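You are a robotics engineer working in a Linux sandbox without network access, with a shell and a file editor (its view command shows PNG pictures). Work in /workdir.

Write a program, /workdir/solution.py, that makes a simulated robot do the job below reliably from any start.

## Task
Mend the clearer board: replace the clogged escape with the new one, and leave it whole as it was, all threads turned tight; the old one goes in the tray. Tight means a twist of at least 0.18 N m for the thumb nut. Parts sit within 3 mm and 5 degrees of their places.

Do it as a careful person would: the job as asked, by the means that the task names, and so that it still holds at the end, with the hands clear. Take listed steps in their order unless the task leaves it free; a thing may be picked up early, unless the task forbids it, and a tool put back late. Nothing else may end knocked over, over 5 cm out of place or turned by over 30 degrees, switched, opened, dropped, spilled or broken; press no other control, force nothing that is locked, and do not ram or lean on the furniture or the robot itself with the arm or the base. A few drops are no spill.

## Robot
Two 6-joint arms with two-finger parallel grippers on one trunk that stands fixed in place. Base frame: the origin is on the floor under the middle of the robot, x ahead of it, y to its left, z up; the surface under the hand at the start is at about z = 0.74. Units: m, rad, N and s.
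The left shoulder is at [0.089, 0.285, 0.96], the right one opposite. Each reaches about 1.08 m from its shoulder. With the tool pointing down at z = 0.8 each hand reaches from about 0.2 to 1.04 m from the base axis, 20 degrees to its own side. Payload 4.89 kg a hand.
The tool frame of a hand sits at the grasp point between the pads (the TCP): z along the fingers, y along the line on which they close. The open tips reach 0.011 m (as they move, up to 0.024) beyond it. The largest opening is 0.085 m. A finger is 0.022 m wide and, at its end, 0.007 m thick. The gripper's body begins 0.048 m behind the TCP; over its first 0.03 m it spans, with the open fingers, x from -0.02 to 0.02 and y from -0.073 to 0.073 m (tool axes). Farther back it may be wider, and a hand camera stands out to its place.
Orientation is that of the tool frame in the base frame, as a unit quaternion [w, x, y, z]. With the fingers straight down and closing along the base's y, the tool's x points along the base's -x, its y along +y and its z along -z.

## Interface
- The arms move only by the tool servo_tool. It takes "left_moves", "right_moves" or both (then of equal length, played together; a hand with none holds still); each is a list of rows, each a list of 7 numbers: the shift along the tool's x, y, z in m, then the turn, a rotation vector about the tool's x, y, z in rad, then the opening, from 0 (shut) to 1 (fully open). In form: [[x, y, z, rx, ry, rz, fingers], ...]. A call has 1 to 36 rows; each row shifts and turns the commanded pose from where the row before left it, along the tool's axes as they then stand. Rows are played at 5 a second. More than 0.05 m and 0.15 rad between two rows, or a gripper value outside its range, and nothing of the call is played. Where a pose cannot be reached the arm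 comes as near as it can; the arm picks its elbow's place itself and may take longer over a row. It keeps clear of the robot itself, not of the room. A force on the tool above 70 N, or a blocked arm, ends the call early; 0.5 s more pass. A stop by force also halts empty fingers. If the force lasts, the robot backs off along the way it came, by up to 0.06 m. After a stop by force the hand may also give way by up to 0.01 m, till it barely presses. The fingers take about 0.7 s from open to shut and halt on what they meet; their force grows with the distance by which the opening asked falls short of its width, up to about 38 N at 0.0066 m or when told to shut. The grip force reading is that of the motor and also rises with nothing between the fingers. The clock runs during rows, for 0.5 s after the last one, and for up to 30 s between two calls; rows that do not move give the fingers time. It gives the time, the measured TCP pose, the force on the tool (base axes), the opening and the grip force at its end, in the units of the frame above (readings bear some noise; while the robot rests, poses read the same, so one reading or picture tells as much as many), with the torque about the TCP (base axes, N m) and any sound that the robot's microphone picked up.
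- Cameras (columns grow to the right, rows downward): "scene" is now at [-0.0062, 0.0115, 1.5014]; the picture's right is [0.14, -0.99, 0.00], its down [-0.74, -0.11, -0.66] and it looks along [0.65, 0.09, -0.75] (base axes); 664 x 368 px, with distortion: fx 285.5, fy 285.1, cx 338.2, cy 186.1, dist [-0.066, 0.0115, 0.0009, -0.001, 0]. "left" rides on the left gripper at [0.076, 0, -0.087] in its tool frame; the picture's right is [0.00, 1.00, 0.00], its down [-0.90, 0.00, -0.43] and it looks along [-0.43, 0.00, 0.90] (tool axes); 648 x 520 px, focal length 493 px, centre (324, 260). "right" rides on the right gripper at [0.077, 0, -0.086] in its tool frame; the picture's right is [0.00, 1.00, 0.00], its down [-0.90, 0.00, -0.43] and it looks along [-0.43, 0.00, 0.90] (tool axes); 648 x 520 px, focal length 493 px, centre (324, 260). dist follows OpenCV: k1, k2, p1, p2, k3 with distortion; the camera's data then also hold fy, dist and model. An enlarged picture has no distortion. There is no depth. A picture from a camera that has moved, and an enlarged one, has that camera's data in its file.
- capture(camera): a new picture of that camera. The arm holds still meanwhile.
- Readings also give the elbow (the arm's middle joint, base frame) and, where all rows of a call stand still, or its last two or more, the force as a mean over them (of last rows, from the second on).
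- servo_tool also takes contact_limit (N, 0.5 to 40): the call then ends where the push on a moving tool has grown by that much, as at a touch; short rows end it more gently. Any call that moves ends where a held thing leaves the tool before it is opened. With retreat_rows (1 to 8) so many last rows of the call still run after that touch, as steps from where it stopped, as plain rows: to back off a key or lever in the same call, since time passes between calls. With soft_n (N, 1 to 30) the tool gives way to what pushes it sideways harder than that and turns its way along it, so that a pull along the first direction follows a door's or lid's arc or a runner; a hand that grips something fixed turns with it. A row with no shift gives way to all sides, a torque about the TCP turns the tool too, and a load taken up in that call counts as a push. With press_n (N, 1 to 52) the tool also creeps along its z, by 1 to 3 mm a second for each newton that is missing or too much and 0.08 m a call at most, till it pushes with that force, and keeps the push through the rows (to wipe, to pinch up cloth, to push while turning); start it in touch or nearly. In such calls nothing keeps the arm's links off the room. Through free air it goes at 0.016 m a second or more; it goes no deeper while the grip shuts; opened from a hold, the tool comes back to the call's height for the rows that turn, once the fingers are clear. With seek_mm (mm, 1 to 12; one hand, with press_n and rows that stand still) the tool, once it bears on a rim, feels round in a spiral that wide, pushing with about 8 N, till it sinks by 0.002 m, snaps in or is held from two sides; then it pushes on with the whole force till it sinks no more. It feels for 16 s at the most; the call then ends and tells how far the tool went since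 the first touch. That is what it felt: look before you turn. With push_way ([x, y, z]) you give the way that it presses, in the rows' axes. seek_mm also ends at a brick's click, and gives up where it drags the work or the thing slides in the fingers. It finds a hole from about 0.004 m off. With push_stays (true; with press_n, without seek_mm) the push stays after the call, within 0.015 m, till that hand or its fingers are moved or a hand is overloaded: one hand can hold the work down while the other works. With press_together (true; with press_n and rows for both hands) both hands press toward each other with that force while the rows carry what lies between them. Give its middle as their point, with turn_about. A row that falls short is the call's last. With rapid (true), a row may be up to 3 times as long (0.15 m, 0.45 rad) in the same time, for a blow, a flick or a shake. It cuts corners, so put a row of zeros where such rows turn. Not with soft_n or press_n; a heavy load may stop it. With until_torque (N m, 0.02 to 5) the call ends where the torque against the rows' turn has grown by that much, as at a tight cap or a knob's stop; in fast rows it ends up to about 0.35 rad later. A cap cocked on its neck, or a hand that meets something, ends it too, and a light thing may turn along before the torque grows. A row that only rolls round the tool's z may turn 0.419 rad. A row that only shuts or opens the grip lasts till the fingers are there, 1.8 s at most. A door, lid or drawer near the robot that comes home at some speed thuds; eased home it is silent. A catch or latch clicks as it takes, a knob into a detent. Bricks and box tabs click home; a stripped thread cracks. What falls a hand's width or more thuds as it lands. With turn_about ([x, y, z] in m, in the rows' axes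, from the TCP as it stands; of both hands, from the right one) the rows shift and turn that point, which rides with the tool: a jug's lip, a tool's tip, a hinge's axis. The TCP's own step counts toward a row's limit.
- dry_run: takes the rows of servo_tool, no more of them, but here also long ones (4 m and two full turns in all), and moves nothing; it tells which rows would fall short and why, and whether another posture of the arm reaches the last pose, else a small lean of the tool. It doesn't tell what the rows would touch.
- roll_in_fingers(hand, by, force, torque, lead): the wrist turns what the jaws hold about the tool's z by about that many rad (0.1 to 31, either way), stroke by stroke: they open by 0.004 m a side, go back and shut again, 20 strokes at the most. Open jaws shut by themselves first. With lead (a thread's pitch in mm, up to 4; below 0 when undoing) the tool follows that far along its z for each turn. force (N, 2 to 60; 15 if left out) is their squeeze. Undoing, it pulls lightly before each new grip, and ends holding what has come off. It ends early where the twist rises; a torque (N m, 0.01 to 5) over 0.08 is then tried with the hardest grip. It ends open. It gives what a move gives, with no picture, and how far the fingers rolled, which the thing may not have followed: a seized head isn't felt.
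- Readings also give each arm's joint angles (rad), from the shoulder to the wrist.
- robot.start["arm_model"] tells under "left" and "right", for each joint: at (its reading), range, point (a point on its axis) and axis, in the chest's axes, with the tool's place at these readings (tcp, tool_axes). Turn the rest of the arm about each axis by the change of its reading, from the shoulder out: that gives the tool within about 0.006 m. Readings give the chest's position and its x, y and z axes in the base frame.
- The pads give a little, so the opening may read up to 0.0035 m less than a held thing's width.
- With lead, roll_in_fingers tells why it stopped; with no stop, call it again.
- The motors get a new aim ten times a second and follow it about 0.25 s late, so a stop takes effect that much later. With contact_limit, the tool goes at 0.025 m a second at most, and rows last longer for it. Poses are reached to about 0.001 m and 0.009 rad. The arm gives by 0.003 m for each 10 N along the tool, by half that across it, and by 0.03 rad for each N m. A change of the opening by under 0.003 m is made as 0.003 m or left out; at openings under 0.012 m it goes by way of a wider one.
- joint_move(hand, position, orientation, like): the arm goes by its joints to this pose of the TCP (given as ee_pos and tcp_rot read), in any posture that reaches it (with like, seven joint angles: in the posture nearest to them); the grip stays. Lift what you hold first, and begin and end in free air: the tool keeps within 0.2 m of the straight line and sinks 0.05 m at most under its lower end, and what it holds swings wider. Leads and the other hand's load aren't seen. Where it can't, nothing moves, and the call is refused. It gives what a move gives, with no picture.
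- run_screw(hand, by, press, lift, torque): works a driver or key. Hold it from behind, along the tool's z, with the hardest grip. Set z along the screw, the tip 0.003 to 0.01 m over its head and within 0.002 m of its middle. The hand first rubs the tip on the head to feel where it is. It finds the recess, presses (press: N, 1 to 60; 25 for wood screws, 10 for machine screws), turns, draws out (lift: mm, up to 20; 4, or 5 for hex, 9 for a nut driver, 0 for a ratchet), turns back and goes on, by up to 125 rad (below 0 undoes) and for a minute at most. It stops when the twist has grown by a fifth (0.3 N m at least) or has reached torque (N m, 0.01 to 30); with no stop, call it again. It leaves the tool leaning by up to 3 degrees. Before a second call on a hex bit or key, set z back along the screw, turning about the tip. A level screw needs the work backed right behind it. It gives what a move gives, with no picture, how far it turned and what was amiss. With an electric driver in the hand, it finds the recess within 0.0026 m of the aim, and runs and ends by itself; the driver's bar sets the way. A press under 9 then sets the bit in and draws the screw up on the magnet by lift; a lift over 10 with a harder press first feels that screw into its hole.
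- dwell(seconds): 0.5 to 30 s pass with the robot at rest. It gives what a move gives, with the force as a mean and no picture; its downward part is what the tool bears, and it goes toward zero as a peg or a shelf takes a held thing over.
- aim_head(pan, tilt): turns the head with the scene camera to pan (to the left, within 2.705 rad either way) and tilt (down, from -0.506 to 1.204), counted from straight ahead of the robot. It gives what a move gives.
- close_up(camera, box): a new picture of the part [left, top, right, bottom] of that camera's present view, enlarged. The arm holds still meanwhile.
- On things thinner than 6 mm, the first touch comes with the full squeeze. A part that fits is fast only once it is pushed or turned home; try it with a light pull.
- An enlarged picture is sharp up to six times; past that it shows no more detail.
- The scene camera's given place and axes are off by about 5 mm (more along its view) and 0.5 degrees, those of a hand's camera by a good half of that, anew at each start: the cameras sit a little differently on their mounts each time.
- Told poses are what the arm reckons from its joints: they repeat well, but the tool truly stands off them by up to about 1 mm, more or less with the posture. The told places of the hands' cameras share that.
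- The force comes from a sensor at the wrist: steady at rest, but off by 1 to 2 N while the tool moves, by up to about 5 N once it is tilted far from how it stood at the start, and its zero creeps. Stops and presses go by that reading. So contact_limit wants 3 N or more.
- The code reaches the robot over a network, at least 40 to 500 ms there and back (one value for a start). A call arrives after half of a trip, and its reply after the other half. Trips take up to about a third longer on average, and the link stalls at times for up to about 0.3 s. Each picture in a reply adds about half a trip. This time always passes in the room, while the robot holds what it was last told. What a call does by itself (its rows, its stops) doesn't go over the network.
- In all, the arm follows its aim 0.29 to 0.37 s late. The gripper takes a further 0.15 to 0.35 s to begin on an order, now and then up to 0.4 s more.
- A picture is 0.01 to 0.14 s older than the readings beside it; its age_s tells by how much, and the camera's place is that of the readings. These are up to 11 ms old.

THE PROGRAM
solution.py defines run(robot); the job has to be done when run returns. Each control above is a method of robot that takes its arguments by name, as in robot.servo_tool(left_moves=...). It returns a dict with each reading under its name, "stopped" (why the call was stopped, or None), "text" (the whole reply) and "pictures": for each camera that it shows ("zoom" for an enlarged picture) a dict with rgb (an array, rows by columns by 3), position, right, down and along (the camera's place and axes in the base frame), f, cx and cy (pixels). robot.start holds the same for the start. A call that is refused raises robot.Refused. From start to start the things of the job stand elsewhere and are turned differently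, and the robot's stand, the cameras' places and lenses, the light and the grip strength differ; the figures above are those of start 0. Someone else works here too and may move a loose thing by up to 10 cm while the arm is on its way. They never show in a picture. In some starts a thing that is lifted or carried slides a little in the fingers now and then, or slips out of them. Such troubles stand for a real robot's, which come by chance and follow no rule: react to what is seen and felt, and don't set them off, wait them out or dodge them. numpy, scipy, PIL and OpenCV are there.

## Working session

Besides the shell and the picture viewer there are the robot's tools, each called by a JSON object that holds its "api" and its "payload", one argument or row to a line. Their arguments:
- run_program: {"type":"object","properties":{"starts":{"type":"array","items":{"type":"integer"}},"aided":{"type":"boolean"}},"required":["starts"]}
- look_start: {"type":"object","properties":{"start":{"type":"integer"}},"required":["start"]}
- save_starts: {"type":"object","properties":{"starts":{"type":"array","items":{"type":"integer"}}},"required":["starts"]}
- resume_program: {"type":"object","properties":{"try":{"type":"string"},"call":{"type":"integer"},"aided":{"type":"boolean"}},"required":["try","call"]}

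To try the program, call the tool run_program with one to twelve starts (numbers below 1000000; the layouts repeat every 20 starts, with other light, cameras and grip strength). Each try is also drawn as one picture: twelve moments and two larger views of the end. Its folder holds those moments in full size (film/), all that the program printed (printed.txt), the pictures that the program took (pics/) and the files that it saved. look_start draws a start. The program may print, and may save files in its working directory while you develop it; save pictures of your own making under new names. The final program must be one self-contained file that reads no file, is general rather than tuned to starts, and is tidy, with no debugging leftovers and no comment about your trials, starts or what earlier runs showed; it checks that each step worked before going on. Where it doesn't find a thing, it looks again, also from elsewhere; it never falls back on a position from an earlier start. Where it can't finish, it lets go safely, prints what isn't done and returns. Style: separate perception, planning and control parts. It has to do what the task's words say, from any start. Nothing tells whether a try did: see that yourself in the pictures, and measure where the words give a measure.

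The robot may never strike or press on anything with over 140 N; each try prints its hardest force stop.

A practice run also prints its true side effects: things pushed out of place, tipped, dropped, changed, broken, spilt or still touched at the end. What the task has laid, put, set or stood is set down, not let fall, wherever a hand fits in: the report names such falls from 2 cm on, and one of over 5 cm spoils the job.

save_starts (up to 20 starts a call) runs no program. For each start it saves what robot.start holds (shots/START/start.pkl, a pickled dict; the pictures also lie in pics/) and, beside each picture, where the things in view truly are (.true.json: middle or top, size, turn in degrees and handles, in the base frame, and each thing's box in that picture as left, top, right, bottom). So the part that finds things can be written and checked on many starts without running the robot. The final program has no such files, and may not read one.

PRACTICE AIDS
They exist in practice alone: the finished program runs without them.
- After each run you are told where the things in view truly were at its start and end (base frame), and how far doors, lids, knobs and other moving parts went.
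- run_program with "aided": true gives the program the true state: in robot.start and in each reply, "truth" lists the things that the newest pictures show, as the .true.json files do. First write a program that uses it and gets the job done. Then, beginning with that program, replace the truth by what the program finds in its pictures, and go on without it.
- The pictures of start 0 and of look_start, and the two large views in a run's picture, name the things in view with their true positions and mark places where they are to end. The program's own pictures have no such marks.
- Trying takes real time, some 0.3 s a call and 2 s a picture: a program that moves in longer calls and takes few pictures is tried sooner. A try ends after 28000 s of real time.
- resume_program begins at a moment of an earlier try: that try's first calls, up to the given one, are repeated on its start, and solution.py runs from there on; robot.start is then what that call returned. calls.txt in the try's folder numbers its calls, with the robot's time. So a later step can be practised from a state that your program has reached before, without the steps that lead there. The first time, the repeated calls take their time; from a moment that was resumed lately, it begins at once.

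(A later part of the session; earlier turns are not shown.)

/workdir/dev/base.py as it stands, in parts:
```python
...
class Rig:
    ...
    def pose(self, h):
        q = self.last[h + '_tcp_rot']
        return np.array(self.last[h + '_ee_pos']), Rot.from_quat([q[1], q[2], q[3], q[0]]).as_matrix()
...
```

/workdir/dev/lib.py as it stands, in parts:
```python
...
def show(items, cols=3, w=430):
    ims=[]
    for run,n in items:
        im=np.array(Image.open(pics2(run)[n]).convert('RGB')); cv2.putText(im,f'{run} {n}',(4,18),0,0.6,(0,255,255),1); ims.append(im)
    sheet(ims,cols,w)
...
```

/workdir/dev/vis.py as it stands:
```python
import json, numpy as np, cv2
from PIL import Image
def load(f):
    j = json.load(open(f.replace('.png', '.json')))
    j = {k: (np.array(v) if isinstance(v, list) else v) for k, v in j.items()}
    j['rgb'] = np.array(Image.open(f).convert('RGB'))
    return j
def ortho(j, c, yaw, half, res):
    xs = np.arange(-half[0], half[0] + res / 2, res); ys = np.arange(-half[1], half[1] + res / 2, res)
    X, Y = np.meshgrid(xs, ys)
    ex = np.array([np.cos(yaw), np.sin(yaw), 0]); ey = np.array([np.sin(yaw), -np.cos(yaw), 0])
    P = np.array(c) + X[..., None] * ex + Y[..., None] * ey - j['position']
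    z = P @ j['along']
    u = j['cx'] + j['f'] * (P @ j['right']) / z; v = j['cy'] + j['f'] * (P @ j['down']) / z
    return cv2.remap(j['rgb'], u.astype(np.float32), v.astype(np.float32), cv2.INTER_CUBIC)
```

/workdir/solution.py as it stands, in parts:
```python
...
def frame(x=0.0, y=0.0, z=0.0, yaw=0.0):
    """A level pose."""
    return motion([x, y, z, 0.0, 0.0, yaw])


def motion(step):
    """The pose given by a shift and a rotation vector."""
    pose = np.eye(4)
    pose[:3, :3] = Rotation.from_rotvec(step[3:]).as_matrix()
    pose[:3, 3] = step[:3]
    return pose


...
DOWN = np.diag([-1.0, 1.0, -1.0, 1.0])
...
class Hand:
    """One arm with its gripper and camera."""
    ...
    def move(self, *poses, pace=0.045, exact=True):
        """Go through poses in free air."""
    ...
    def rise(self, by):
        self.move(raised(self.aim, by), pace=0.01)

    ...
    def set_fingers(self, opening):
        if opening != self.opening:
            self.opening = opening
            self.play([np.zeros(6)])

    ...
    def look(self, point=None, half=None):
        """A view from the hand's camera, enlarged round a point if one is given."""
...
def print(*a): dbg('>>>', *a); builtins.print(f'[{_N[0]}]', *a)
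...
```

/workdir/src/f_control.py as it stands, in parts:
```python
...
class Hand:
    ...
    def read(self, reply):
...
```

View /workdir/runs/016_start10/film.png

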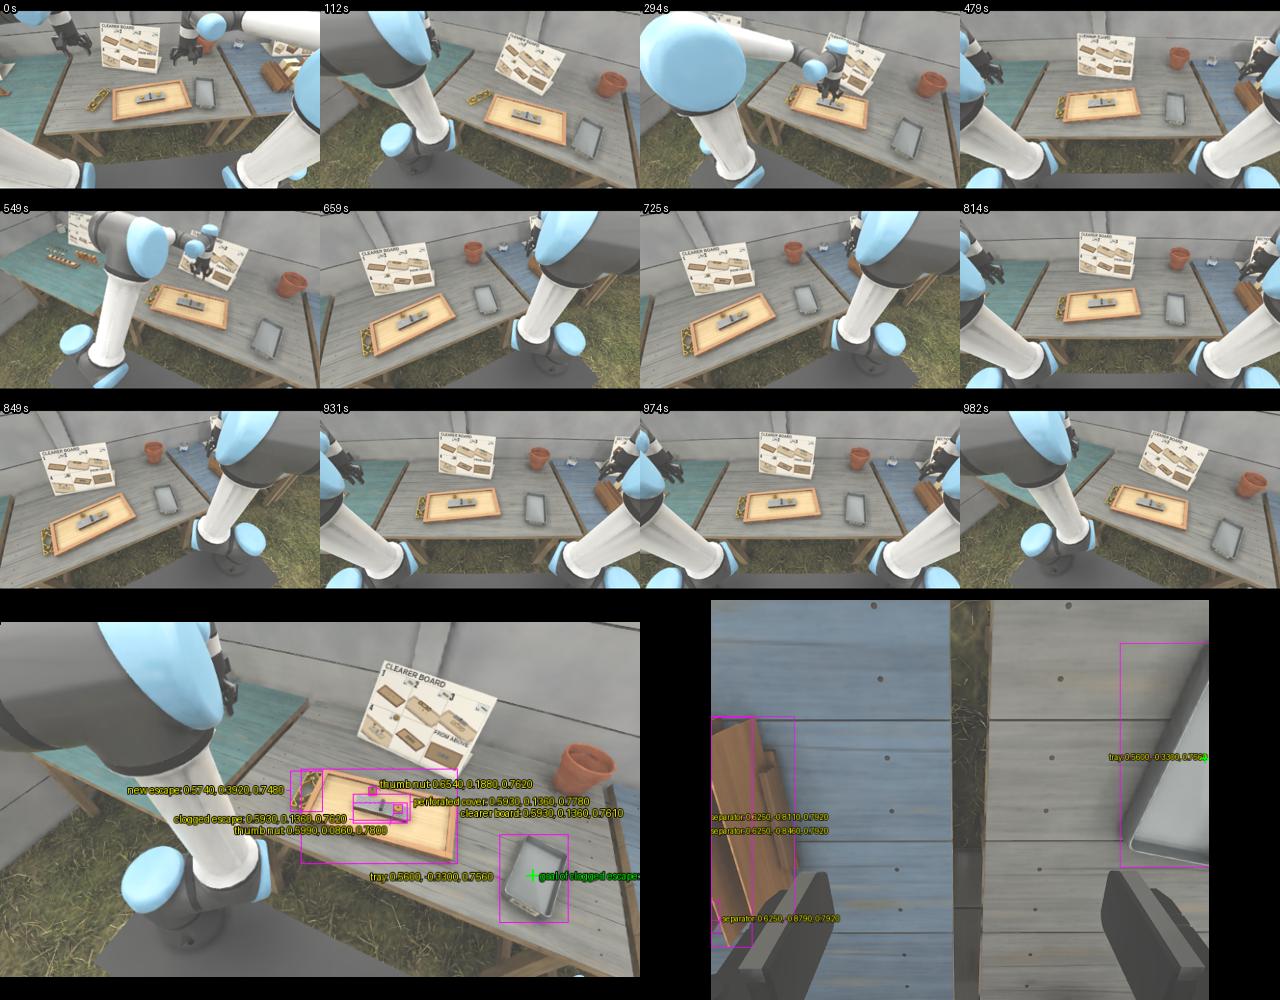

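```bash
cd /workdir && cat dev/seg.sh dev/wrap.py && dev/seg.sh 016_start10 95 215 200 | head -190
```

```text
#!/bin/sh
# seg.sh run from to : lines of dbg.txt between call numbers
awk -v a=$2 -v b=$3 '{n=substr($1,2)+0; if(n>=a && n<=b) print}' /workdir/runs/$1/dbg.txt | cut -c1-${4:-210}


# ---- development logging
import pickle, sys, traceback, builtins
np.set_printoptions(precision=2, suppress=True, linewidth=200)
_SEEN = set(); _LOG = []; _TXT = []; _N = [0]
def dbg(*a): _TXT.append(f'[{_N[0]}] ' + ' '.join(str(x) for x in a))
def print(*a): dbg('>>>', *a); builtins.print(f'[{_N[0]}]', *a)
def _p(T): return None if T is None else '(%.1f %.1f %.1f | %.1f tilt %.1f)' % (*T[:3, 3] * 1e3, np.degrees(yaw_of(T)), np.degrees(tilt_of(T)))
class _Spy:
    def __init__(self, robot): self._r = robot; self.start = robot.start; self.Refused = robot.Refused
    def __getattr__(self, name):
        def call(**kw):
            r = getattr(self._r, name)(**kw); _N[0] += 1
            _LOG.append((_N[0], name, kw, {k: v for k, v in r.items() if k != 'pictures'}))
            h = 'left' if 'left_moves' in kw else 'right' if 'right_moves' in kw else None
            if h:
                rows = np.array(kw[h + '_moves'])
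                extra = [l for l in r['text'].split('\n') if not l.startswith(('left', 'right', 'chest', 'head', 'time_s', 'stopped in'))]
                dbg('  ', h[0], 't%.0f' % r['time_s'], len(rows), 'rows', {k: v for k, v in kw.items() if 'moves' not in k} or '', np.array(r[h + '_ee_pos']) * 1e3, 'j7', r[h + '_joint angles'][-1], 'F', r[h + '_ft_force'], 'Tz', r[h + '_ft_torque'][2], 'w', r[h + '_grip_width'], r[h + '_grasp_force'], (r['stopped'] or '').replace('the force on the tool changed by as much as was asked', 'TOUCH').split('; the commanded')[0][:120], extra or '')
            elif 'truth' in r and name != 'aim_head':
                now = {(t['name'][:7], *t['centre'], t['yaw'], t.get('tilt')) for t in r['truth'] if 'centre' in t and t['name'][:4] not in ('leaf', 'clay')}
                if now - _SEEN: dbg('   TRUE', sorted(now - _SEEN)); _SEEN.update(now)
            return r
        return call
_fo = find_outline
_names = {id(v): k for k, v in list(globals().items()) if isinstance(v, Outline)}
def find_outline(view, outline, plane, reach, *a, **k):
    r = _fo(view, outline, plane, reach, *a, **k)
    _LOG.append((_N[0], 'find', dict(pose=view.pose, outline=_names[id(outline)], plane=plane, reach=reach, a=a), r))
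    if not _IN[0]: dbg('  find', _names[id(outline)], _p(plane), [round(float(q), 2) for _, q in r], _p(r[0][0]) if r else None)
    return r
_IN = [0]; _si = sight
def sight(view, thing, guesses, *a, **k):
    _IN[0] = 1; n = len(_LOG); r = _si(view, thing, guesses, *a, **k); _IN[0] = 0
    dbg('  sight', thing.name, _p(guesses[0]), '->', _p(r), [round(float(e[3][0][1]), 2) if e[3] else None for e in _LOG[n:]]); return r
_fo2 = fit_offset
def fit_offset(*a):
    r = _fo2(*a); dbg('offset', r * 1e3); return r
_fd = fit_dots
def fit_dots(view, guess, *a):
    return _fd(view, guess, *a)
_fm = fit_mount
def fit_mount(s, c):
    r = _fm(s, c); dbg('MOUNT', len(s), step_of(r[0]) * 1e3, _p(r[1]), 'rms %.2f' % r[2]); return r
def _trace(cls, name, after):
    f = getattr(cls, name)
    def g(self, *a, **k):
        r = f(self, *a, **k); dbg(name, after(self, r, *a)); return r
    setattr(cls, name, g)
_trace(Job, 'check_grasp', lambda s, r, h, *a: (h.load.name, step_of(inv(h.load.grasp) @ h.load.nominal) * [1e3, 1e3, 1e3, 57.3, 57.3, 57.3]))
_trace(Job, 'lower', lambda s, r, h, *a: (h.load.name, round(float(r) * 1e3, 1)))
_trace(Job, 'find_studs', lambda s, r, *a: _p(s.board))
_run = run
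def run(robot):
    try: _run(_Spy(robot))
    except Exception: builtins.print(traceback.format_exc()[-700:]); dbg(traceback.format_exc())
    open('dbg.txt', 'w').write('\n'.join(_TXT)); pickle.dump(_LOG, open('log.pkl', 'wb'))
[95]    l t135 5 rows  [519.1  15.9 846.8] j7 0.658 F [-0.1, -0.2, -0.4] Tz 0.01 w 0.0852 0.1  
[97]    l t137 4 rows  [565.2  20.1 832. ] j7 0.56 F [0.1, 0.0, 0.7] Tz 0.01 w 0.0852 0.1  
[98] MOUNT 8 [ 1.76  0.07 -4.05  3.51 -4.81 -2.3 ] (543.8 18.6 772.6 | 95.7 tilt 0.0) rms 0.30
[98] offset [0.83 0.51 0.67]
[98] >>> undoing the left nut
[99]    l t139 6 rows  [559.1  19.9 851.9] j7 0.564 F [0.2, 0.2, -0.3] Tz 0.01 w 0.0852 0.1  
[100]   sight cover (543.8 18.6 772.0 | 95.7 tilt 0.0) -> (543.7 18.6 772.0 | 95.7 tilt 0.0) []
[101]    l t142 8 rows  [549.6 119.1 866.7] j7 0.414 F [0.1, -0.4, 0.3] Tz 0.01 w 0.0852 0.0  
[102]   sight left nut (538.8 68.3 787.0 | 95.7 tilt 0.0) -> (538.9 68.4 787.0 | 95.7 tilt 0.0) [1.0]
[103]   find BORE_EDGES (538.9 68.4 787.0 | 95.7 tilt 0.0) [1.0, 1.0, 1.0, 1.0] (539.0 68.4 787.0 | 95.7 tilt 0.0)
[104]    l t144 1 rows  [549.6 119.1 866.8] j7 0.414 F [0.0, -0.3, 0.0] Tz 0.01 w 0.0392 0.1  
[105]    l t145 3 rows  [537.6  67.6 828.6] j7 0.506 F [0.3, 0.1, 0.2] Tz 0.01 w 0.0392 0.1  
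[106]    l t148 9 rows {'contact_limit': 4.0} [538.   67.8 799.3] j7 0.504 F [-0.2, -0.3, 0.2] Tz 0.02 w 0.0392 0.1  
[107]    l t150 9 rows  [537.8  67.8 799.2] j7 -2.847 F [0.2, -0.2, 0.4] Tz 0.01 w 0.0392 0.1  
[108]    l t152 1 rows  [537.9  67.9 799.3] j7 -2.848 F [0.0, 0.6, 1.4] Tz 0.02 w 0.0252 43.7  
[109]    l t156 14 rows  [537.9  67.9 800.1] j7 2.852 F [0.6, 0.2, -2.1] Tz -0.02 w 0.0252 44.4  
[110]    l t157 3 rows  [537.9  67.9 800.2] j7 2.854 F [-0.3, 0.6, -4.9] Tz 0.0 w 0.0252 43.8  
[111]    l t158 3 rows  [537.9  67.9 800.1] j7 2.852 F [0.0, 0.3, -2.7] Tz 0.0 w 0.0252 43.8  
[112]    l t160 1 rows  [538.2  67.8 800.6] j7 2.852 F [0.0, 0.2, 0.6] Tz 0.01 w 0.0372 0.0  
[113]    l t163 14 rows  [538.6  67.5 799.2] j7 -2.85 F [0.6, 0.0, 0.4] Tz 0.02 w 0.0372 0.1  
[114]    l t165 1 rows  [538.7  67.7 799.2] j7 -2.852 F [0.1, 0.6, 0.6] Tz 0.0 w 0.0256 43.8  
[115]    l t168 14 rows  [538.8  68.2 800. ] j7 2.848 F [0.8, -0.2, -0.1] Tz -0.02 w 0.0256 43.9  
[116]    l t170 3 rows  [538.5  68.2 800.9] j7 2.852 F [0.1, -0.2, -3.9] Tz -0.02 w 0.0256 44.2  
[117]    l t172 3 rows  [537.7  68.  800. ] j7 2.852 F [0.7, -0.1, -3.0] Tz 0.04 w 0.0256 44.1  
[118]    l t174 1 rows  [538.3  68.3 801.2] j7 2.852 F [0.3, -0.1, -0.4] Tz 0.01 w 0.038 0.1  
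[119]    l t178 14 rows  [538.4  68.2 801. ] j7 -2.852 F [0.3, 0.1, -0.4] Tz 0.01 w 0.038 0.0  
[120]    l t180 1 rows  [538.3  67.8 801.2] j7 -2.852 F [-0.1, -2.4, 0.0] Tz 0.0 w 0.0256 43.9  
[121]    l t183 14 rows  [539.2  68.4 802. ] j7 2.847 F [2.9, 1.4, 0.5] Tz -0.02 w 0.0256 44.0  
[122]    l t185 3 rows  [538.2  67.9 802.2] j7 2.847 F [0.2, 0.2, -4.9] Tz 0.02 w 0.0256 43.7  
[123]    l t186 3 rows  [538.3  67.9 802.1] j7 2.845 F [0.4, 0.2, 0.0] Tz -0.01 w 0.0256 44.5  
[124]    l t188 1 rows  [538.3  67.8 802.2] j7 2.847 F [0.3, -0.3, 0.2] Tz 0.0 w 0.0376 0.0  
[125]    l t191 14 rows  [538.3  67.7 802.3] j7 -2.85 F [0.2, -0.2, 0.1] Tz 0.01 w 0.0376 0.0  
[126]    l t192 1 rows  [538.4  68.1 802.3] j7 -2.85 F [0.4, 1.8, 0.2] Tz -0.01 w 0.026 43.8  
[127]    l t196 14 rows  [538.8  68.  803.2] j7 2.852 F [3.0, 0.6, 0.6] Tz -0.01 w 0.026 44.2  
[128]    l t197 3 rows  [538.3  68.  803.2] j7 2.85 F [-0.2, 0.0, -5.3] Tz 0.0 w 0.026 43.8  
[129]    l t199 3 rows  [538.4  68.  803.2] j7 2.85 F [-0.2, 0.2, 0.2] Tz 0.0 w 0.026 43.8  
[130]    l t200 1 rows  [538.4  68.  803.2] j7 2.85 F [0.0, 0.0, 0.6] Tz 0.0 w 0.0376 0.2  
[131]    l t204 14 rows  [538.7  67.8 803.4] j7 -2.85 F [0.1, -0.2, 0.1] Tz 0.0 w 0.0376 0.1  
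[132]    l t205 1 rows  [538.8  68.2 803.5] j7 -2.852 F [0.2, 1.8, 0.4] Tz 0.0 w 0.026 43.9  
[133]    l t209 14 rows  [538.5  68.2 804.4] j7 2.852 F [0.8, 1.0, -0.1] Tz -0.02 w 0.026 44.2  
[134]    l t210 3 rows  [538.4  68.2 804.4] j7 2.854 F [0.1, -0.5, -5.9] Tz 0.01 w 0.026 43.8  
[135]    l t212 3 rows  [538.5  68.3 804.4] j7 2.854 F [0.2, -0.3, -3.2] Tz 0.0 w 0.026 43.6  
[136]    l t213 1 rows  [538.5  68.3 804.5] j7 2.854 F [0.2, -0.2, -0.4] Tz 0.01 w 0.0376 0.0  
[137]    l t216 14 rows  [538.1  67.8 803.7] j7 -2.855 F [0.1, -0.7, -0.3] Tz 0.01 w 0.0376 0.1  
[138]    l t218 1 rows  [538.2  68.2 803.8] j7 -2.855 F [0.8, 1.4, 0.4] Tz 0.01 w 0.026 44.0  
[139]    l t221 14 rows  [538.8  67.8 804.6] j7 2.848 F [2.5, -2.0, -0.3] Tz -0.02 w 0.026 43.4  
[140]    l t223 3 rows  [538.3  67.9 804.6] j7 2.848 F [0.1, -0.1, -6.0] Tz 0.01 w 0.026 44.3  
[141]    l t224 3 rows  [538.4  67.9 804.6] j7 2.848 F [-0.2, -0.5, -0.8] Tz 0.03 w 0.026 44.0  
[142]    l t226 1 rows  [538.6  68.  804.6] j7 2.847 F [0.3, -0.1, -0.1] Tz 0.01 w 0.0376 0.0  
[143]    l t229 14 rows  [538.7  67.8 804.7] j7 -2.852 F [0.1, -0.3, 0.2] Tz 0.01 w 0.0376 0.1  
[144]    l t230 1 rows  [538.7  68.1 804.8] j7 -2.854 F [0.4, 1.2, 0.5] Tz 0.01 w 0.0256 43.8  
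[145]    l t234 14 rows  [539.1  67.8 806.1] j7 2.848 F [1.5, -2.7, 0.1] Tz 0.01 w 0.0256 43.8  
[146]    l t235 3 rows  [538.7  68.1 807.9] j7 2.845 F [1.0, -2.2, -1.3] Tz 0.01 w 0.0256 44.1  
[147]    l t237 3 rows  [538.4  67.9 810.3] j7 2.845 F [0.7, 0.0, -0.8] Tz 0.01 w 0.0256 43.4  
[148]    l t238 3 rows  [538.2  68.2 812. ] j7 2.845 F [0.1, -0.1, -0.9] Tz 0.0 w 0.0256 44.2  
[149]    l t239 2 rows  [538.6  67.9 818. ] j7 2.845 F [0.1, -0.3, -0.7] Tz 0.0 w 0.0256 43.8  
[150]    l t240 2 rows  [538.4  67.9 817.8] j7 2.848 F [0.2, 0.0, -0.7] Tz 0.0 w 0.0256 43.7  
[151]    l t243 18 rows  [574.9  78.  818.6] j7 1.393 F [0.0, -0.3, -0.2] Tz 0.02 w 0.0 35.2 stopped in row 11 (left hand): the held thing left the tool 
[152]    l t245 1 rows  [574.8  78.1 818.4] j7 1.393 F [0.1, -0.3, -0.1] Tz 0.02 w 0.038 0.1  
[152] >>> Setback: the left nut is not between the fingers as it should be
[153]    l t249 17 rows  [ 487.2   12.5 1043.2] j7 0.63 F [0.7, 0.4, 0.0] Tz 0.02 w 0.038 0.1  
[154]    TRUE [('thumb n', 0.55, -0.03, 0.78, -84.0, 0), ('thumb n', 0.605, 0.071, 0.762, 164.0, 180)]
[154]   sight board (543.7 18.6 764.0 | 95.7 tilt 0.0) -> (544.1 19.3 764.0 | 96.4 tilt 0.0) [0.94]
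[155]    l t251 1 rows  [ 487.2   12.5 1043.2] j7 0.632 F [0.7, 0.2, -0.1] Tz 0.02 w 0.038 0.1  
[156]    l t254 12 rows  [585.1 129.9 886.2] j7 0.393 F [0.4, -0.4, 0.6] Tz 0.02 w 0.038 0.0  
[157]   sight left nut (575.8 78.5 769.0 | 58.7 tilt 0.0) -> None [0.28, 0.32, 0.44, 0.4, 0.38, 0.54]
[158]    l t257 7 rows  [568.8 128.2 949.1] j7 0.291 F [0.5, -0.5, 0.1] Tz 0.01 w 0.038 0.0  
[159]   sight left nut (575.8 78.5 769.0 | 58.7 tilt 0.0) -> (550.6 -30.7 787.0 | 58.7 tilt 0.0) [0.61, 0.79]
[160]    l t260 9 rows  [560.6  20.7 866.3] j7 0.576 F [0.4, -0.5, 0.1] Tz 0.03 w 0.038 0.1  
[161]   sight left nut (550.6 -30.7 769.0 | 58.7 tilt 0.0) -> (550.2 -30.6 787.0 | 58.7 tilt 0.0) [0.17, 1.0]
[162]   find BORE_EDGES (550.2 -30.6 787.0 | 58.7 tilt 0.0) [0.98, 0.98, 0.98, 0.98] (550.3 -30.7 787.0 | 58.7 tilt 0.0)
[163]    l t262 3 rows  [549.5 -31.7 828.6] j7 0.656 F [1.0, 0.4, 0.2] Tz 0.02 w 0.038 0.0  
[164]    l t264 9 rows {'contact_limit': 4.0} [549.6 -31.2 799.4] j7 0.656 F [0.3, 0.2, 0.2] Tz 0.02 w 0.038 0.0  
[165]    l t266 1 rows  [549.5 -31.1 799.5] j7 0.656 F [0.8, -0.3, 0.4] Tz -0.04 w 0.026 43.9  
[166]    l t267 3 rows  [550.  -30.7 818.1] j7 0.654 F [0.5, -0.3, -7.9] Tz 0.0 w 0.026 43.9  
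[167]    l t269 2 rows  [550.1 -31.1 818.9] j7 0.654 F [0.1, -0.4, -7.7] Tz 0.0 w 0.026 44.2  
[168]    l t271 7 rows  [598.3  84.8 819.2] j7 0.459 F [0.5, -0.5, -7.4] Tz 0.01 w 0.026 44.3  
[169]    l t272 2 rows  [598.2  84.6 819.1] j7 0.459 F [0.5, -0.3, -7.4] Tz 0.01 w 0.026 43.8  
[170]    l t276 32 rows {'contact_limit': 4.0} [598.3  85.5 800.3] j7 0.461 F [0.3, -0.1, -6.0] Tz 0.03 w 0.026 44.4 stopped in row 15 (left hand): TOUCH 
[170] lower ('left nut', 18.8)
[171]    l t277 1 rows  [598.5  85.6 800.5] j7 0.456 F [0.4, 0.2, 0.2] Tz 0.02 w 0.0376 0.0  
[172]    l t279 5 rows  [598.   86.  830.3] j7 0.456 F [0.6, -0.1, -0.3] Tz -0.01 w 0.0376 0.1  
[172] >>> undoing the right nut
[173]    l t281 7 rows  [558.9  21.2 852.4] j7 0.574 F [0.6, 0.0, 0.2] Tz 0.01 w 0.0376 0.4  
[174]    TRUE [('clearer', 0.593, 0.136, 0.761, -83.0, 0), ('clogged', 0.593, 0.136, 0.762, -83.0, 0), ('new esc', 0.574, 0.392, 0.748, -173.0, 0), ('perfora', 0.593, 0.136, 0.778, -83.0, 0), ('thumb 
[174]   sight cover (544.1 19.3 772.0 | 96.4 tilt 0.0) -> None [0.03]
[174]   sight cover (544.1 19.3 756.0 | 96.4 tilt 0.0) -> (593.6 135.9 771.6 | 96.6 tilt 0.1) []
[175]    l t284 8 rows  [609.1 137.7 851. ] j7 0.367 F [0.5, -0.3, -0.2] Tz 0.02 w 0.0376 0.0  
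[176]   sight cover (593.6 135.9 771.6 | 96.6 tilt 0.1) -> (593.7 135.6 771.6 | 96.6 tilt 0.1) []
[177]    l t286 1 rows  [609.1 137.6 851. ] j7 0.367 F [0.8, -0.5, -0.4] Tz 0.01 w 0.0408 0.1  
[178]    l t288 6 rows  [609.  137.6 866.5] j7 0.367 F [0.3, -0.3, -0.2] Tz 0.0 w 0.0408 0.2  
[179]   sight right nut (599.4 85.9 787.0 | 96.6 tilt 0.0) -> None [1.0]
[179]   sight right nut (599.4 85.9 769.0 | 96.6 tilt 0.0) -> None [0.21, 0.99, 0.28, 0.56, 0.17, 0.25]
[180]    l t291 7 rows  [592.1 135.6 929.2] j7 0.262 F [0.7, -0.1, -0.1] Tz 0.01 w 0.0408 0.1  
[181]   sight right nut (599.4 85.9 769.0 | 96.6 tilt 0.0) -> None [0.25, 0.94, 0.42]
[182]    l t294 8 rows  [492.5 135.6 929.4] j7 0.316 F [0.6, 0.1, 0.1] Tz 0.01 w 0.0408 0.0  
[183]   sight right nut (499.4 85.9 769.0 | 96.6 tilt 0.0) -> None [0.28, 0.31, 0.22]
[184]    l t298 10 rows  [692.4 135.7 929.1] j7 0.225 F [0.5, -0.1, 0.2] Tz 0.01 w 0.0408 0.1  
[185]   sight right nut (699.4 85.9 769.0 | 96.6 tilt 0.0) -> (859.7 -9.0 755.0 | 96.6 tilt 0.0) [0.53, 0.36, 0.64]
[186]    l t302 12 rows  [869.5  42.6 835.9] j7 0.4 F [-2.3, 0.8, 4.8] Tz -0.02 w 0.0408 0.0  
[187]   sight right nut (859.7 -9.0 755.0 | 96.6 tilt 0.0) -> None [0.49]
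[187]   sight right nut (859.7 -9.0 769.0 | 96.6 tilt 0.0) -> None [0.42, 0.22, 0.47, 0.24, 0.29, 0.44]
[188]    l t305 7 rows  [853.   40.3 897.3] j7 0.295 F [0.8, -0.2, 0.5] Tz 0.02 w 0.0408 0.1  
[189]   sight right nut (859.7 -9.0 769.0 | 96.6 tilt 0.0) -> None [0.31, 0.22, 0.32]
[190]    l t308 8 rows  [753.1  41.  897. ] j7 0.332 F [1.0, -0.2, 0.4] Tz 0.02 w 0.0408 0.0  
[191]   sight right nut (759.7 -9.0 769.0 | 96.6 tilt 0.0) -> (908.2 14.7 769.0 | 96.6 tilt 0.0) [0.56, 0.5, 0.35]
[192]    l t310 10 rows  [895.5  62.8 897. ] j7 0.36 F [0.4, 0.4, -0.4] Tz 0.01 w 0.0408 0.1  
[193]   sight right nut (908.2 14.7 769.0 | 96.6 tilt 0.0) -> None [0.26]
[193]   sight right nut (908.2 14.7 769.0 | 96.6 tilt 0.0) -> None [0.28, 0.17, 0.36, 0.21, 0.21, 0.33]
[194]    l t313 6 rows  [894.   63.3 909.8] j7 0.358 F [0.4, -0.1, -0.2] Tz 0.0 w 0.0408 0.1  
[195]   sight right nut (908.2 14.7 769.0 | 96.6 tilt 0.0) -> None [0.47, 0.33, 0.39]
[196]    l t316 8 rows  [800.8  64.6 911.8] j7 0.286 F [0.4, -0.1, 0.2] Tz 0.02 w 0.0408 0.1  
[197]   sight right nut (808.2 14.7 769.0 | 96.6 tilt 0.0) -> None [0.33, 0.36, 0.28]
[198]    l t318 10 rows  [892.6  65.  911.5] j7 0.248 F [0.1, 0.0, -0.1] Tz 0.02 w 0.0408 0.1  
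[199]   sight right nut (1008.2 14.7 769.0 | 96.6 tilt 0.0) -> None [0.36, 0.36, 0.49]
[200]    l t322 9 rows  [900.5 214.4 910.5] j7 0.089 F [0.4, -0.3, -0.1] Tz 0.02 w 0.0408 0.0  
[201]   sight right nut (908.2 164.7 769.0 | 96.6 tilt 0.0) -> None [0.31, 0.39, 0.36]
[202]    l t326 18 rows  [ 803.6  -27.3 1027.8] j7 0.391 F [0.4, -0.5, -0.2] Tz 0.02 w 0.0408 0.0  
[203]   sight right nut (908.2 -135.3 769.0 | 96.6 tilt 0.0) -> (967.4 -9.2 769.0 | 96.6 tilt 0.0) [0.57, 0.47, 0.42]
[204]    l t328 13 rows  [ 805.5  -25.2 1028. ] j7 0.387 F [0.7, -0.3, 0.2] Tz 0.02 w 0.0408 0.0  
[205]   sight right nut (967.4 -9.2 769.0 | 96.6 tilt 0.0) -> None [0.54]
[205]   sight right nut (967.4 -9.2 769.0 | 96.6 tilt 0.0) -> None [0.54, 0.47, 0.44, 0.49, 0.51, 0.47]
[206]    l t330 11 rows  [ 808.4  -23.2 1027.9] j7 0.384 F [0.4, -0.7, 0.2] Tz 0.01 w 0.0408 0.1  
[207]   sight right nut (967.4 -9.2 769.0 | 96.6 tilt 0.0) -> (1068.3 22.4 755.0 | 96.6 tilt 0.0) [0.51, 0.47, 0.64]
[207] >>> Setback: the right nut is not where it seemed to be
[208]    l t334 12 rows  [ 536.9  129.  1043.2] j7 0.421 F [0.7, -0.2, 0.0] Tz 0.03 w 0.0408 0.0  
[209]   sight board (593.7 135.6 764.0 | 96.6 tilt 0.0) -> (593.1 135.9 764.0 | 96.6 tilt 0.0) [0.93]
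[210]    l t337 11 rows  [609.  136.9 851.4] j7 0.372 F [0.7, -0.3, 0.7] Tz 0.03 w 0.0408 0.1  
[211]   sight cover (593.1 135.9 772.0 | 96.6 tilt 0.0) -> (593.5 135.7 772.0 | 96.6 tilt 0.0) []
[212]    l t340 6 rows  [609.1 136.8 833.9] j7 0.372 F [0.7, 0.0, 0.1] Tz 0.02 w 0.0408 0.1  
[213]   sight right nut (599.3 86.1 755.0 | 96.6 tilt 0.0) -> None [0.22]
[213]   sight right nut (599.3 86.1 769.0 | 96.6 tilt 0.0) -> None [0.22, 0.94, 0.22, 0.5, 0.25, 0.19]
[214]    l t343 7 rows  [591.9 135.6 897.1] j7 0.269 F [0.8, -0.5, 0.2] Tz 0.01 w 0.0408 0.0  
[215]   sight right nut (599.3 86.1 769.0 | 96.6 tilt 0.0) -> None [0.19, 0.94, 0.19]
```

```bash
cd /workdir && cat dev/lib.py && ls runs/016_start10/pics | sed -n 55,90p && cat runs/016_start10/calls.txt | sed -n 148,165p | cut -c1-150
```

```text
import sys, glob, json, time
sys.path.insert(0,'/workdir/dev')
from vis import load
from PIL import Image, ImageDraw
for f in sorted(glob.glob('/workdir/src/[a-y]_*.py')): exec(compile(open(f).read(), f, 'exec'))
np.set_printoptions(precision=4, suppress=True, linewidth=170)
def truths(s):
    T={}
    for f in glob.glob(f'/workdir/shots/{s%20}/pics/*.true.json'):
        for t in json.load(open(f))['things']:
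            if 'centre' in t: T.setdefault(t['name'],t)
    return T
def draw(view, fits, up=1, crop=None, text=''):
    im=cv2.resize(view.rgb.astype(np.uint8),None,fx=up,fy=up,interpolation=cv2.INTER_CUBIC)
    for o,p in fits:
        for u,v in (view.project(apply(p,o.points))+.5)*up-.5:
            if abs(u)<1e4 and abs(v)<1e4: cv2.circle(im,(int(round(u*16)),int(round(v*16))),12,(255,0,0),-1,cv2.LINE_AA,4)
    cv2.putText(im,text,(4,14),0,0.5,(0,255,255),1)
    return im
def sheet(ims, cols=3, w=530, out='/workdir/pics/m.png'):
    h=max(int(w*i.shape[0]/i.shape[1]) for i in ims); M=np.zeros((h*((len(ims)+cols-1)//cols),w*cols,3),np.uint8)
    for k,i in enumerate(ims):
        i=cv2.resize(i,(w,int(w*i.shape[0]/i.shape[1])),interpolation=cv2.INTER_AREA); M[k//cols*h:k//cols*h+i.shape[0],k%cols*w:k%cols*w+w]=i
    Image.fromarray(M).save(out)
import pickle
def replay(run, outline=None):
    """yield (n, view, plane, reach, result, truth) for the finds of a run"""
    L=pickle.load(open(f'/workdir/runs/{run}/log.pkl','rb')); calls={e[0]:e for e in L if e[1]!='find'}
    F=pics(run)
    for n,name,kw,r in L:
        if name=='find' and (outline is None or kw['outline']==outline):
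            v=View(load(F[n])); v.pose=kw['pose']; v.file=F[n]
            yield n,v,kw,r,calls[n][3].get('truth')
def pics(run):
    L=pickle.load(open(f'/workdir/runs/{run}/log.pkl','rb'))
    fs=sorted([f for f in glob.glob(f'/workdir/runs/{run}/pics/*.png') if not f.split('/')[-1].startswith('000')],key=lambda f:int(f.split('/')[-1].split('_')[0]))
    ns=[e[0] for e in L if e[1] in('capture','close_up')]
    assert len(ns)==len(fs),(len(ns),len(fs))
    return dict(zip(ns,fs))
def pics2(run):
    """call number -> picture file, by calls.txt"""
    fs=sorted([f for f in glob.glob(f'/workdir/runs/{run}/pics/*.png') if not f.split('/')[-1].startswith('000')],key=lambda f:int(f.split('/')[-1].split('_')[0]))
    ns=[int(l.split()[0].rstrip(':.')) for l in open(f'/workdir/runs/{run}/calls.txt') if 'capture' in l or 'close_up' in l]
    assert len(ns)==len(fs),(len(ns),len(fs))
    return dict(zip(ns,fs))
def show(items, cols=3, w=430):
    ims=[]
    for run,n in items:
        im=np.array(Image.open(pics2(run)[n]).convert('RGB')); cv2.putText(im,f'{run} {n}',(4,18),0,0.6,(0,255,255),1); ims.append(im)
    sheet(ims,cols,w)
import re
def from_dbg(run, outline):
    """(n, view, plane, logged line) reconstructed from dbg.txt (left hand only)"""
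    F=pics2(run); mount=np.eye(4); err=0
    for l in open(f'/workdir/runs/{run}/dbg.txt'):
        n=int(l[1:l.index(']')]) if l[0]=='[' else 0
        m=re.search(r'\] (?:mount|MOUNT) \d+ \[(.*?)\] \(\S+ \S+ (\S+)',l)
        if m: mount=motion(np.array(m[1].split(),float)/1e3); err=float(m[2])/1e3-COVER_TOP
        m=re.search(r'find '+outline+r' \((\S+) (\S+) (\S+) \| (\S+)',l)
        if m:
            p=load(F[n]); p['position']=np.array(p['position'])-[0,0,err]
            yield n,View(p,mount),frame(*[float(m[i])/1e3 for i in (1,2,3)],np.radians(float(m[4]))),l
039_zoom.json
039_zoom.png
042_scene.json
042_scene.png
043_zoom.json
043_zoom.png
045_zoom.json
045_zoom.png
046_zoom.json
046_zoom.png
047_zoom.json
047_zoom.png
048_zoom.json
048_zoom.png
049_zoom.json
049_zoom.png
050_zoom.json
050_zoom.png
052_scene.json
052_scene.png
053_zoom.json
053_zoom.png
055_zoom.json
055_zoom.png
056_zoom.json
056_zoom.png
057_zoom.json
057_zoom.png
058_zoom.json
058_zoom.png
059_zoom.json
059_zoom.png
061_scene.json
061_scene.png
062_zoom.json
062_zoom.png
148 238.2 s servo_tool
149 239.4 s servo_tool
150 240.5 s servo_tool
151 243.3 s servo_tool
152 244.8 s servo_tool
153 249.0 s servo_tool
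154 249.1 s capture
155 250.7 s servo_tool
156 253.8 s servo_tool
157 253.9 s capture
158 256.9 s servo_tool
159 256.9 s capture
160 259.9 s servo_tool
161 260.0 s capture
162 260.4 s close_up
163 261.9 s servo_tool
164 264.4 s servo_tool
165 266.0 s servo_tool
```

```bash
cd /workdir && dev/seg.sh 016_start13 204 248 220 | head -90; echo ------; dev/seg.sh 016_start16 257 272 220 | head -40
```

```text
[204]    l t414 5 rows  [595.3 242.1 820.5] j7 0.103 F [0.7, -0.5, -0.2] Tz 0.01 w 0.0241 0.0  
[204] >>> putting the clogged escape in the tray
[205]    l t419 19 rows  [ 498.2  600.7 1051.3] j7 -0.672 F [1.1, -0.8, 0.0] Tz 0.02 w 0.0241 0.1  
[206]    r t423 16 rows  [ 513.6 -250.3  952.1] j7 -1.07 F [-0.1, 0.6, 0.4] Tz 0.02 w 0.0851 0.0  
[207]    TRUE [('perfora', 0.595, 0.242, 0.762, -89.0, 0)]
[207]   sight tray (520.2 -233.6 772.0 | -24.2 tilt 0.0) -> (524.2 -242.3 772.0 | -24.3 tilt 0.0) [0.97]
[208]    r t429 21 rows  [658.3 149.5 850.2] j7 -1.002 F [0.1, 0.7, -0.3] Tz 0.0 w 0.0851 0.0  
[209]   sight clogged escape (658.4 132.2 770.0 | 91.6 tilt 0.0) -> (656.1 132.4 770.0 | 91.6 tilt 0.0) [0.72]
[210]    r t432 1 rows  [658.4 149.5 850.4] j7 -1.002 F [-0.1, 0.7, -0.1] Tz 0.01 w 0.0662 0.0  
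[211]    r t433 3 rows  [657.6 133.3 807.2] j7 -1.019 F [-0.8, 0.7, 0.7] Tz 0.01 w 0.0662 0.1  
[212]    r t436 9 rows {'contact_limit': 4.0} [657.6 133.3 776.9] j7 -1.018 F [-0.3, 0.1, 0.5] Tz 0.0 w 0.0662 0.1  
[213]    r t438 1 rows  [657.6 133.3 777.1] j7 -1.018 F [-0.4, -0.2, 1.4] Tz -0.01 w 0.0522 19.7  
[214]    r t440 5 rows  [657.7 133.4 813.7] j7 -1.018 F [-0.1, 0.6, -0.8] Tz 0.02 w 0.0522 19.8  
[215]    TRUE [('clogged', 0.658, 0.134, 0.799, -88.0, 0)]
[215]   sight clogged escape (656.2 132.5 806.6 | 91.6 tilt 0.2) -> (655.8 132.6 806.2 | 91.6 tilt 0.5) [0.78]
[215] check_grasp ('clogged escape', array([-0.32,  0.24,  0.63,  0.09, -0.45,  0.09]))
[216]    r t442 2 rows  [657.8 133.4 814.7] j7 -1.016 F [-0.1, 0.6, -0.4] Tz -0.02 w 0.0522 20.0  
[217]    r t444 8 rows  [662.7  -1.2 814.4] j7 -1.176 F [-0.5, 0.7, -0.3] Tz -0.02 w 0.0474 0.1 stopped in row 7 (right hand): the held thing left the tool 
[218]    r t445 1 rows  [663.   -1.5 814.6] j7 -1.175 F [-0.4, 0.7, -0.1] Tz 0.01 w 0.064 0.0  
[218] >>> Setback: the clogged escape is not between the fingers as it should be
[219]    r t451 22 rows  [ 603.8  132.4 1043.5] j7 0.588 F [-0.1, 0.1, -0.3] Tz 0.0 w 0.064 0.0  
[220]    TRUE [('clogged', 0.659, 0.043, 0.762, -87.0, 0)]
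[220]   sight board (658.4 132.2 764.0 | 91.6 tilt 0.0) -> (656.1 132.5 764.0 | 91.6 tilt 0.0) [0.94]
[221]    r t453 1 rows  [ 603.8  132.4 1043.5] j7 0.588 F [-0.3, 0.0, 0.0] Tz -0.01 w 0.0851 0.0  
[222]    r t458 16 rows  [ 517.5 -259.2  952.4] j7 -1.086 F [-0.1, 0.3, 0.4] Tz 0.04 w 0.0851 0.0  
[223]   sight tray (524.2 -242.3 772.0 | -24.3 tilt 0.0) -> (524.5 -242.6 772.0 | -24.5 tilt 0.0) [0.98]
[224]    r t463 17 rows  [661.7  15.5 886.6] j7 -1.152 F [-0.7, 0.6, 0.3] Tz 0.01 w 0.0851 0.0  
[225]   sight clogged escape (660.8 -2.0 770.0 | 91.6 tilt 0.0) -> (657.1 42.8 768.9 | 92.5 tilt 0.3) [0.88]
[226]    r t466 6 rows  [658.1  60.4 848.4] j7 -1.114 F [-0.6, 0.2, 0.5] Tz 0.0 w 0.0851 0.0  
[227]   sight clogged escape (657.1 42.8 770.0 | 92.5 tilt 0.0) -> (657.3 42.6 769.3 | 92.5 tilt 0.2) [0.86]
[228]    r t469 1 rows  [658.2  60.3 848.5] j7 -1.114 F [-0.6, 0.5, 0.0] Tz 0.01 w 0.0659 0.0  
[229]    r t470 3 rows  [658.9  43.4 805.7] j7 -1.136 F [-0.1, 0.6, -0.1] Tz 0.04 w 0.0659 0.1  
[230]    r t473 9 rows {'contact_limit': 4.0} [659.   43.4 776.2] j7 -1.136 F [-0.5, 0.2, -0.2] Tz 0.01 w 0.0659 0.0  
[231]    r t475 1 rows  [659.   43.4 776.3] j7 -1.136 F [-0.6, 0.3, 0.1] Tz 0.01 w 0.0522 19.3  
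[232]    r t477 5 rows  [659.   43.6 814.1] j7 -1.136 F [-0.6, 0.7, -1.2] Tz 0.0 w 0.0522 19.7  
[233]    TRUE [('clogged', 0.659, 0.043, 0.799, -87.0, 0)]
[233]   sight clogged escape (657.3 42.8 807.1 | 92.5 tilt 0.2) -> (657.1 42.4 806.6 | 92.6 tilt 0.5) [0.78]
[233] check_grasp ('clogged escape', array([ 0.04,  0.26,  0.62,  0.35, -0.24, -0.17]))
[234]    r t479 2 rows  [658.9  43.7 814.8] j7 -1.133 F [-0.1, 0.4, -0.9] Tz -0.02 w 0.0522 20.3  
[235]    r t480 4 rows  [662.5 -16.5 814.7] j7 -1.21 F [-0.6, 1.1, -0.7] Tz 0.01 w 0.0522 19.4  
[236]    r t483 8 rows  [ 667.3 -166.1  803. ] j7 -1.422 F [-0.6, 1.0, -1.1] Tz 0.02 w 0.0522 20.4  
[237]    r t487 16 rows  [ 526.9 -241.7  803.4] j7 0.52 F [-0.1, 0.6, -0.6] Tz 0.01 w 0.0522 20.0  
[238]    TRUE [('clogged', 0.527, -0.242, 0.789, 155.0, 0)]
[238]   sight clogged escape (525.3 -242.6 795.9 | -24.4 tilt 0.2) -> (525.4 -242.7 796.1 | -24.5 tilt 0.1) [0.77]
[238] check_grasp ('clogged escape', array([-0.05,  0.26,  0.38,  0.32, -0.22, -0.08]))
[239]    r t489 2 rows  [ 526.9 -241.7  803.4] j7 0.518 F [-0.1, 0.6, -0.7] Tz 0.01 w 0.0522 19.8  
[240]    r t496 31 rows {'contact_limit': 4.0} [ 526.6 -241.5  766.5] j7 0.52 F [-0.5, 0.5, 0.8] Tz 0.03 w 0.0522 19.9 stopped in row 28 (right hand): TOUCH 
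[240] lower ('clogged escape', -0.8)
[241]    r t497 1 rows  [ 526.6 -241.5  766.6] j7 0.52 F [-0.6, 0.5, -0.1] Tz 0.0 w 0.064 0.0  
[242]    r t499 5 rows  [ 526.2 -241.5  796.6] j7 0.52 F [-0.4, 0.8, -0.7] Tz -0.01 w 0.064 0.1  
[243]    r t501 7 rows  [ 535.2 -245.4  858.9] j7 0.511 F [-0.5, 0.8, -0.7] Tz 0.0 w 0.064 0.1  
[244]    TRUE [('clogged', 0.526, -0.241, 0.752, 156.0, 0)]
[244]   sight clogged escape (525.1 -242.5 759.2 | -24.4 tilt 0.3) -> (524.9 -242.5 759.2 | -24.4 tilt 0.3) [0.81]
[245]    r t507 19 rows  [ 518.1 -259.8  951.6] j7 -1.087 F [-0.2, 1.6, -0.3] Tz 0.01 w 0.064 0.0  
[246]   sight tray (524.5 -242.6 772.0 | -24.5 tilt 0.0) -> (524.6 -242.6 772.0 | -24.5 tilt 0.0) [0.98]
[246] >>> fitting the new escape
[247]    r t512 16 rows  [ 502.  -599.1 1048.8] j7 -0.668 F [-0.3, 0.8, -0.5] Tz 0.0 w 0.064 0.1  
[248]    l t514 1 rows  [ 498.2  600.7 1051.3] j7 -0.672 F [0.7, -0.8, 0.0] Tz 0.02 w 0.0659 0.1  
------
[257]   sight tray (538.9 -319.1 772.0 | 4.7 tilt 0.0) -> (540.4 -319.3 772.0 | 4.4 tilt 0.0) [1.0]
[257] >>> fitting the new escape
[258]    r t441 19 rows  [ 500.  -598.7 1049.5] j7 -0.672 F [-0.1, 0.5, -0.4] Tz 0.01 w 0.064 0.0  
[259]    l t443 1 rows  [ 497.1  601.4 1050.4] j7 -0.675 F [-0.2, -0.7, -0.5] Tz 0.01 w 0.066 0.0  
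[260]    l t447 16 rows  [654.1 367.3 835.8] j7 -0.998 F [-0.3, -0.5, -0.3] Tz 0.02 w 0.066 0.0  
[261]   sight new escape (646.7 377.2 756.0 | -49.6 tilt 0.0) -> (653.5 382.0 756.0 | -48.2 tilt 0.0) [0.72]
[262]    l t449 3 rows  [653.5 383.3 793. ] j7 -1.007 F [-0.4, -0.6, -0.3] Tz 0.02 w 0.066 0.1  
[263]    l t451 9 rows {'contact_limit': 4.0} [653.6 383.2 773.2] j7 -1.007 F [-0.6, -0.6, 0.6] Tz 0.01 w 0.0664 0.0 stopped in row 7 (left hand): TOUCH 
[263] >>> Setback: the fingers met something beside the new escape
[264]    l t456 20 rows  [ 527.7   10.7 1047.9] j7 0.66 F [-0.2, -0.2, 0.0] Tz 0.01 w 0.066 0.1  
[265]    TRUE [('new esc', 0.651, 0.453, 0.748, 131.0, 0)]
[265]   sight board (580.9 17.6 764.0 | 98.8 tilt 0.0) -> (580.8 17.7 764.0 | 98.8 tilt 0.0) [0.95]
[266]    l t461 18 rows  [664.5 370.5 835.5] j7 -0.983 F [-0.1, -0.4, 0.0] Tz 0.02 w 0.066 0.1  
[267]   sight new escape (653.5 382.0 756.0 | -48.2 tilt 0.0) -> None [0.19]
[267]   sight new escape (653.5 382.0 770.0 | -48.2 tilt 0.0) -> (651.5 451.5 755.6 | -48.9 tilt 0.4) [0.13, 0.17, 0.17, 0.17, 0.16, 0.15, 0.2, 0.13, 0.68, 0.12, 0.25, 0.23, 0.16, 0.17, 0.19, 0.15, 0.17, 0.19, 0.13, 0.17
[268]    l t489 7 rows  [662.  440.1 835.2] j7 -1.108 F [-0.4, -0.3, -0.2] Tz -0.01 w 0.066 0.0  
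[269]   sight new escape (651.5 451.5 755.6 | -48.9 tilt 0.4) -> (651.7 451.7 755.6 | -49.0 tilt 0.4) [0.9]
[270]    l t492 3 rows  [651.7 452.7 792. ] j7 -1.138 F [-0.1, -0.5, -0.4] Tz 0.0 w 0.066 0.1  
[271]    l t494 9 rows {'contact_limit': 4.0} [651.9 452.5 762.6] j7 -1.138 F [-0.4, -0.9, -0.5] Tz 0.02 w 0.066 0.0  
[272]    l t496 1 rows  [651.9 452.5 762.7] j7 -1.138 F [-0.2, -0.6, -0.4] Tz 0.03 w 0.052 24.8  
```

```bash
cd /workdir && python3 -c "
exec(open('dev/lib.py').read())
show([('016_start10',n) for n in (102,103,157,159,161,176)],3,530)
"
```

```text
(no output)
```

View /workdir/pics/m.png

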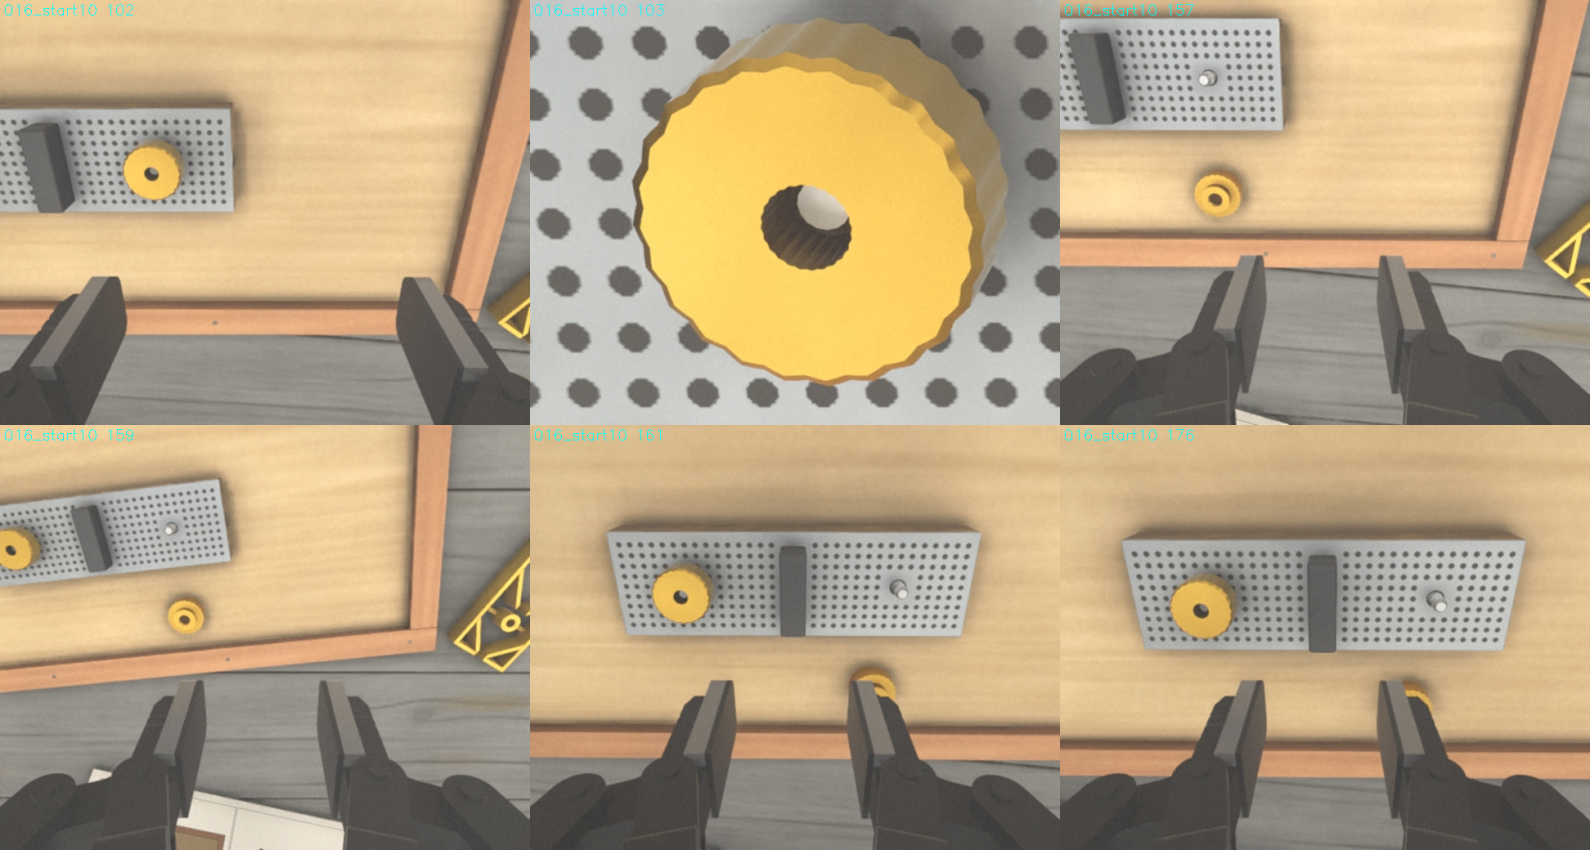

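```bash
cd /workdir && cp -r src src_v2 && python3 - <<'E'
import pickle,numpy as np
s=pickle.load(open('shots/10/start.pkl','rb'))
for k,v in s['arm_model']['left'].items(): print(k,np.round(v,3).tolist())
E
cat src/[a-y]_*.py > solution.py; cat >> solution.py <<'E'

import pickle
def run(robot):
    s = pickle.load(open('/workdir/shots/10/start.pkl', 'rb'))
    now = robot.start
    robot.start = s
    h = Hand(robot, 'left'); h.read(now); h.aim = h.pose; h.opening = 0.038
    h.set_fingers(0.085)
    nut = frame(0.605, 0.071, 0.762)
    h.rise(0.05)
    for step in ([0.02, 0, 0.06, 0, 0, 0], [0.0, 0.05, 0.06, 0, 0, 0], [0, 0, 0.07, 0, 0, 1.5], [0, 0.05, 0.05, -0.6, 0, 0], [0, 0.06, 0.04, -0.9, 0, 0]):
        h.move(nut @ motion(step) @ DOWN, exact=False)
        h.look(nut[:3, 3], 0.022)
        print(h.pose[:3, 3])
E
```

```text
at [-0.06, 0.032, 0.0, 1.676, 1.708, 1.57, -0.061]
range [[-2.967, 2.967], [-1.658, 1.955], [0.0, 0.0], [0.035, 2.862], [-1.152, 4.765], [-2.967, 2.967], [-3.054, 3.054]]
point [[0.06, 0.42, 0.0], [0.068, 0.282, 0.0], [0.068, 0.282, 0.0], [0.074, 0.414, 0.425], [0.462, 0.437, 0.371], [0.469, 0.31, 0.371], [0.569, 0.316, 0.271]]
axis [[0.0, 0.0, -1.0], [-0.06, 0.998, 0.0], [0.0, 0.0, 0.0], [-0.06, 0.998, 0.0], [0.06, -0.998, 0.0], [0.998, 0.06, -0.0], [0.0, 0.0, 1.0]]Traceback (most recent call last):
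  File "<stdin>", line 3, in <module>
    return _wrapfunc(a, 'round', decimals=decimals, out=out)
    return _wrapit(obj, method, *args, **kwds)
    result = getattr(arr, method)(*args, **kwds)
numpy._core._exceptions._UFuncOutputCastingError: Cannot cast ufunc 'multiply' output from dtype('float64') to dtype('bool') with casting rule 'same_kind'
```

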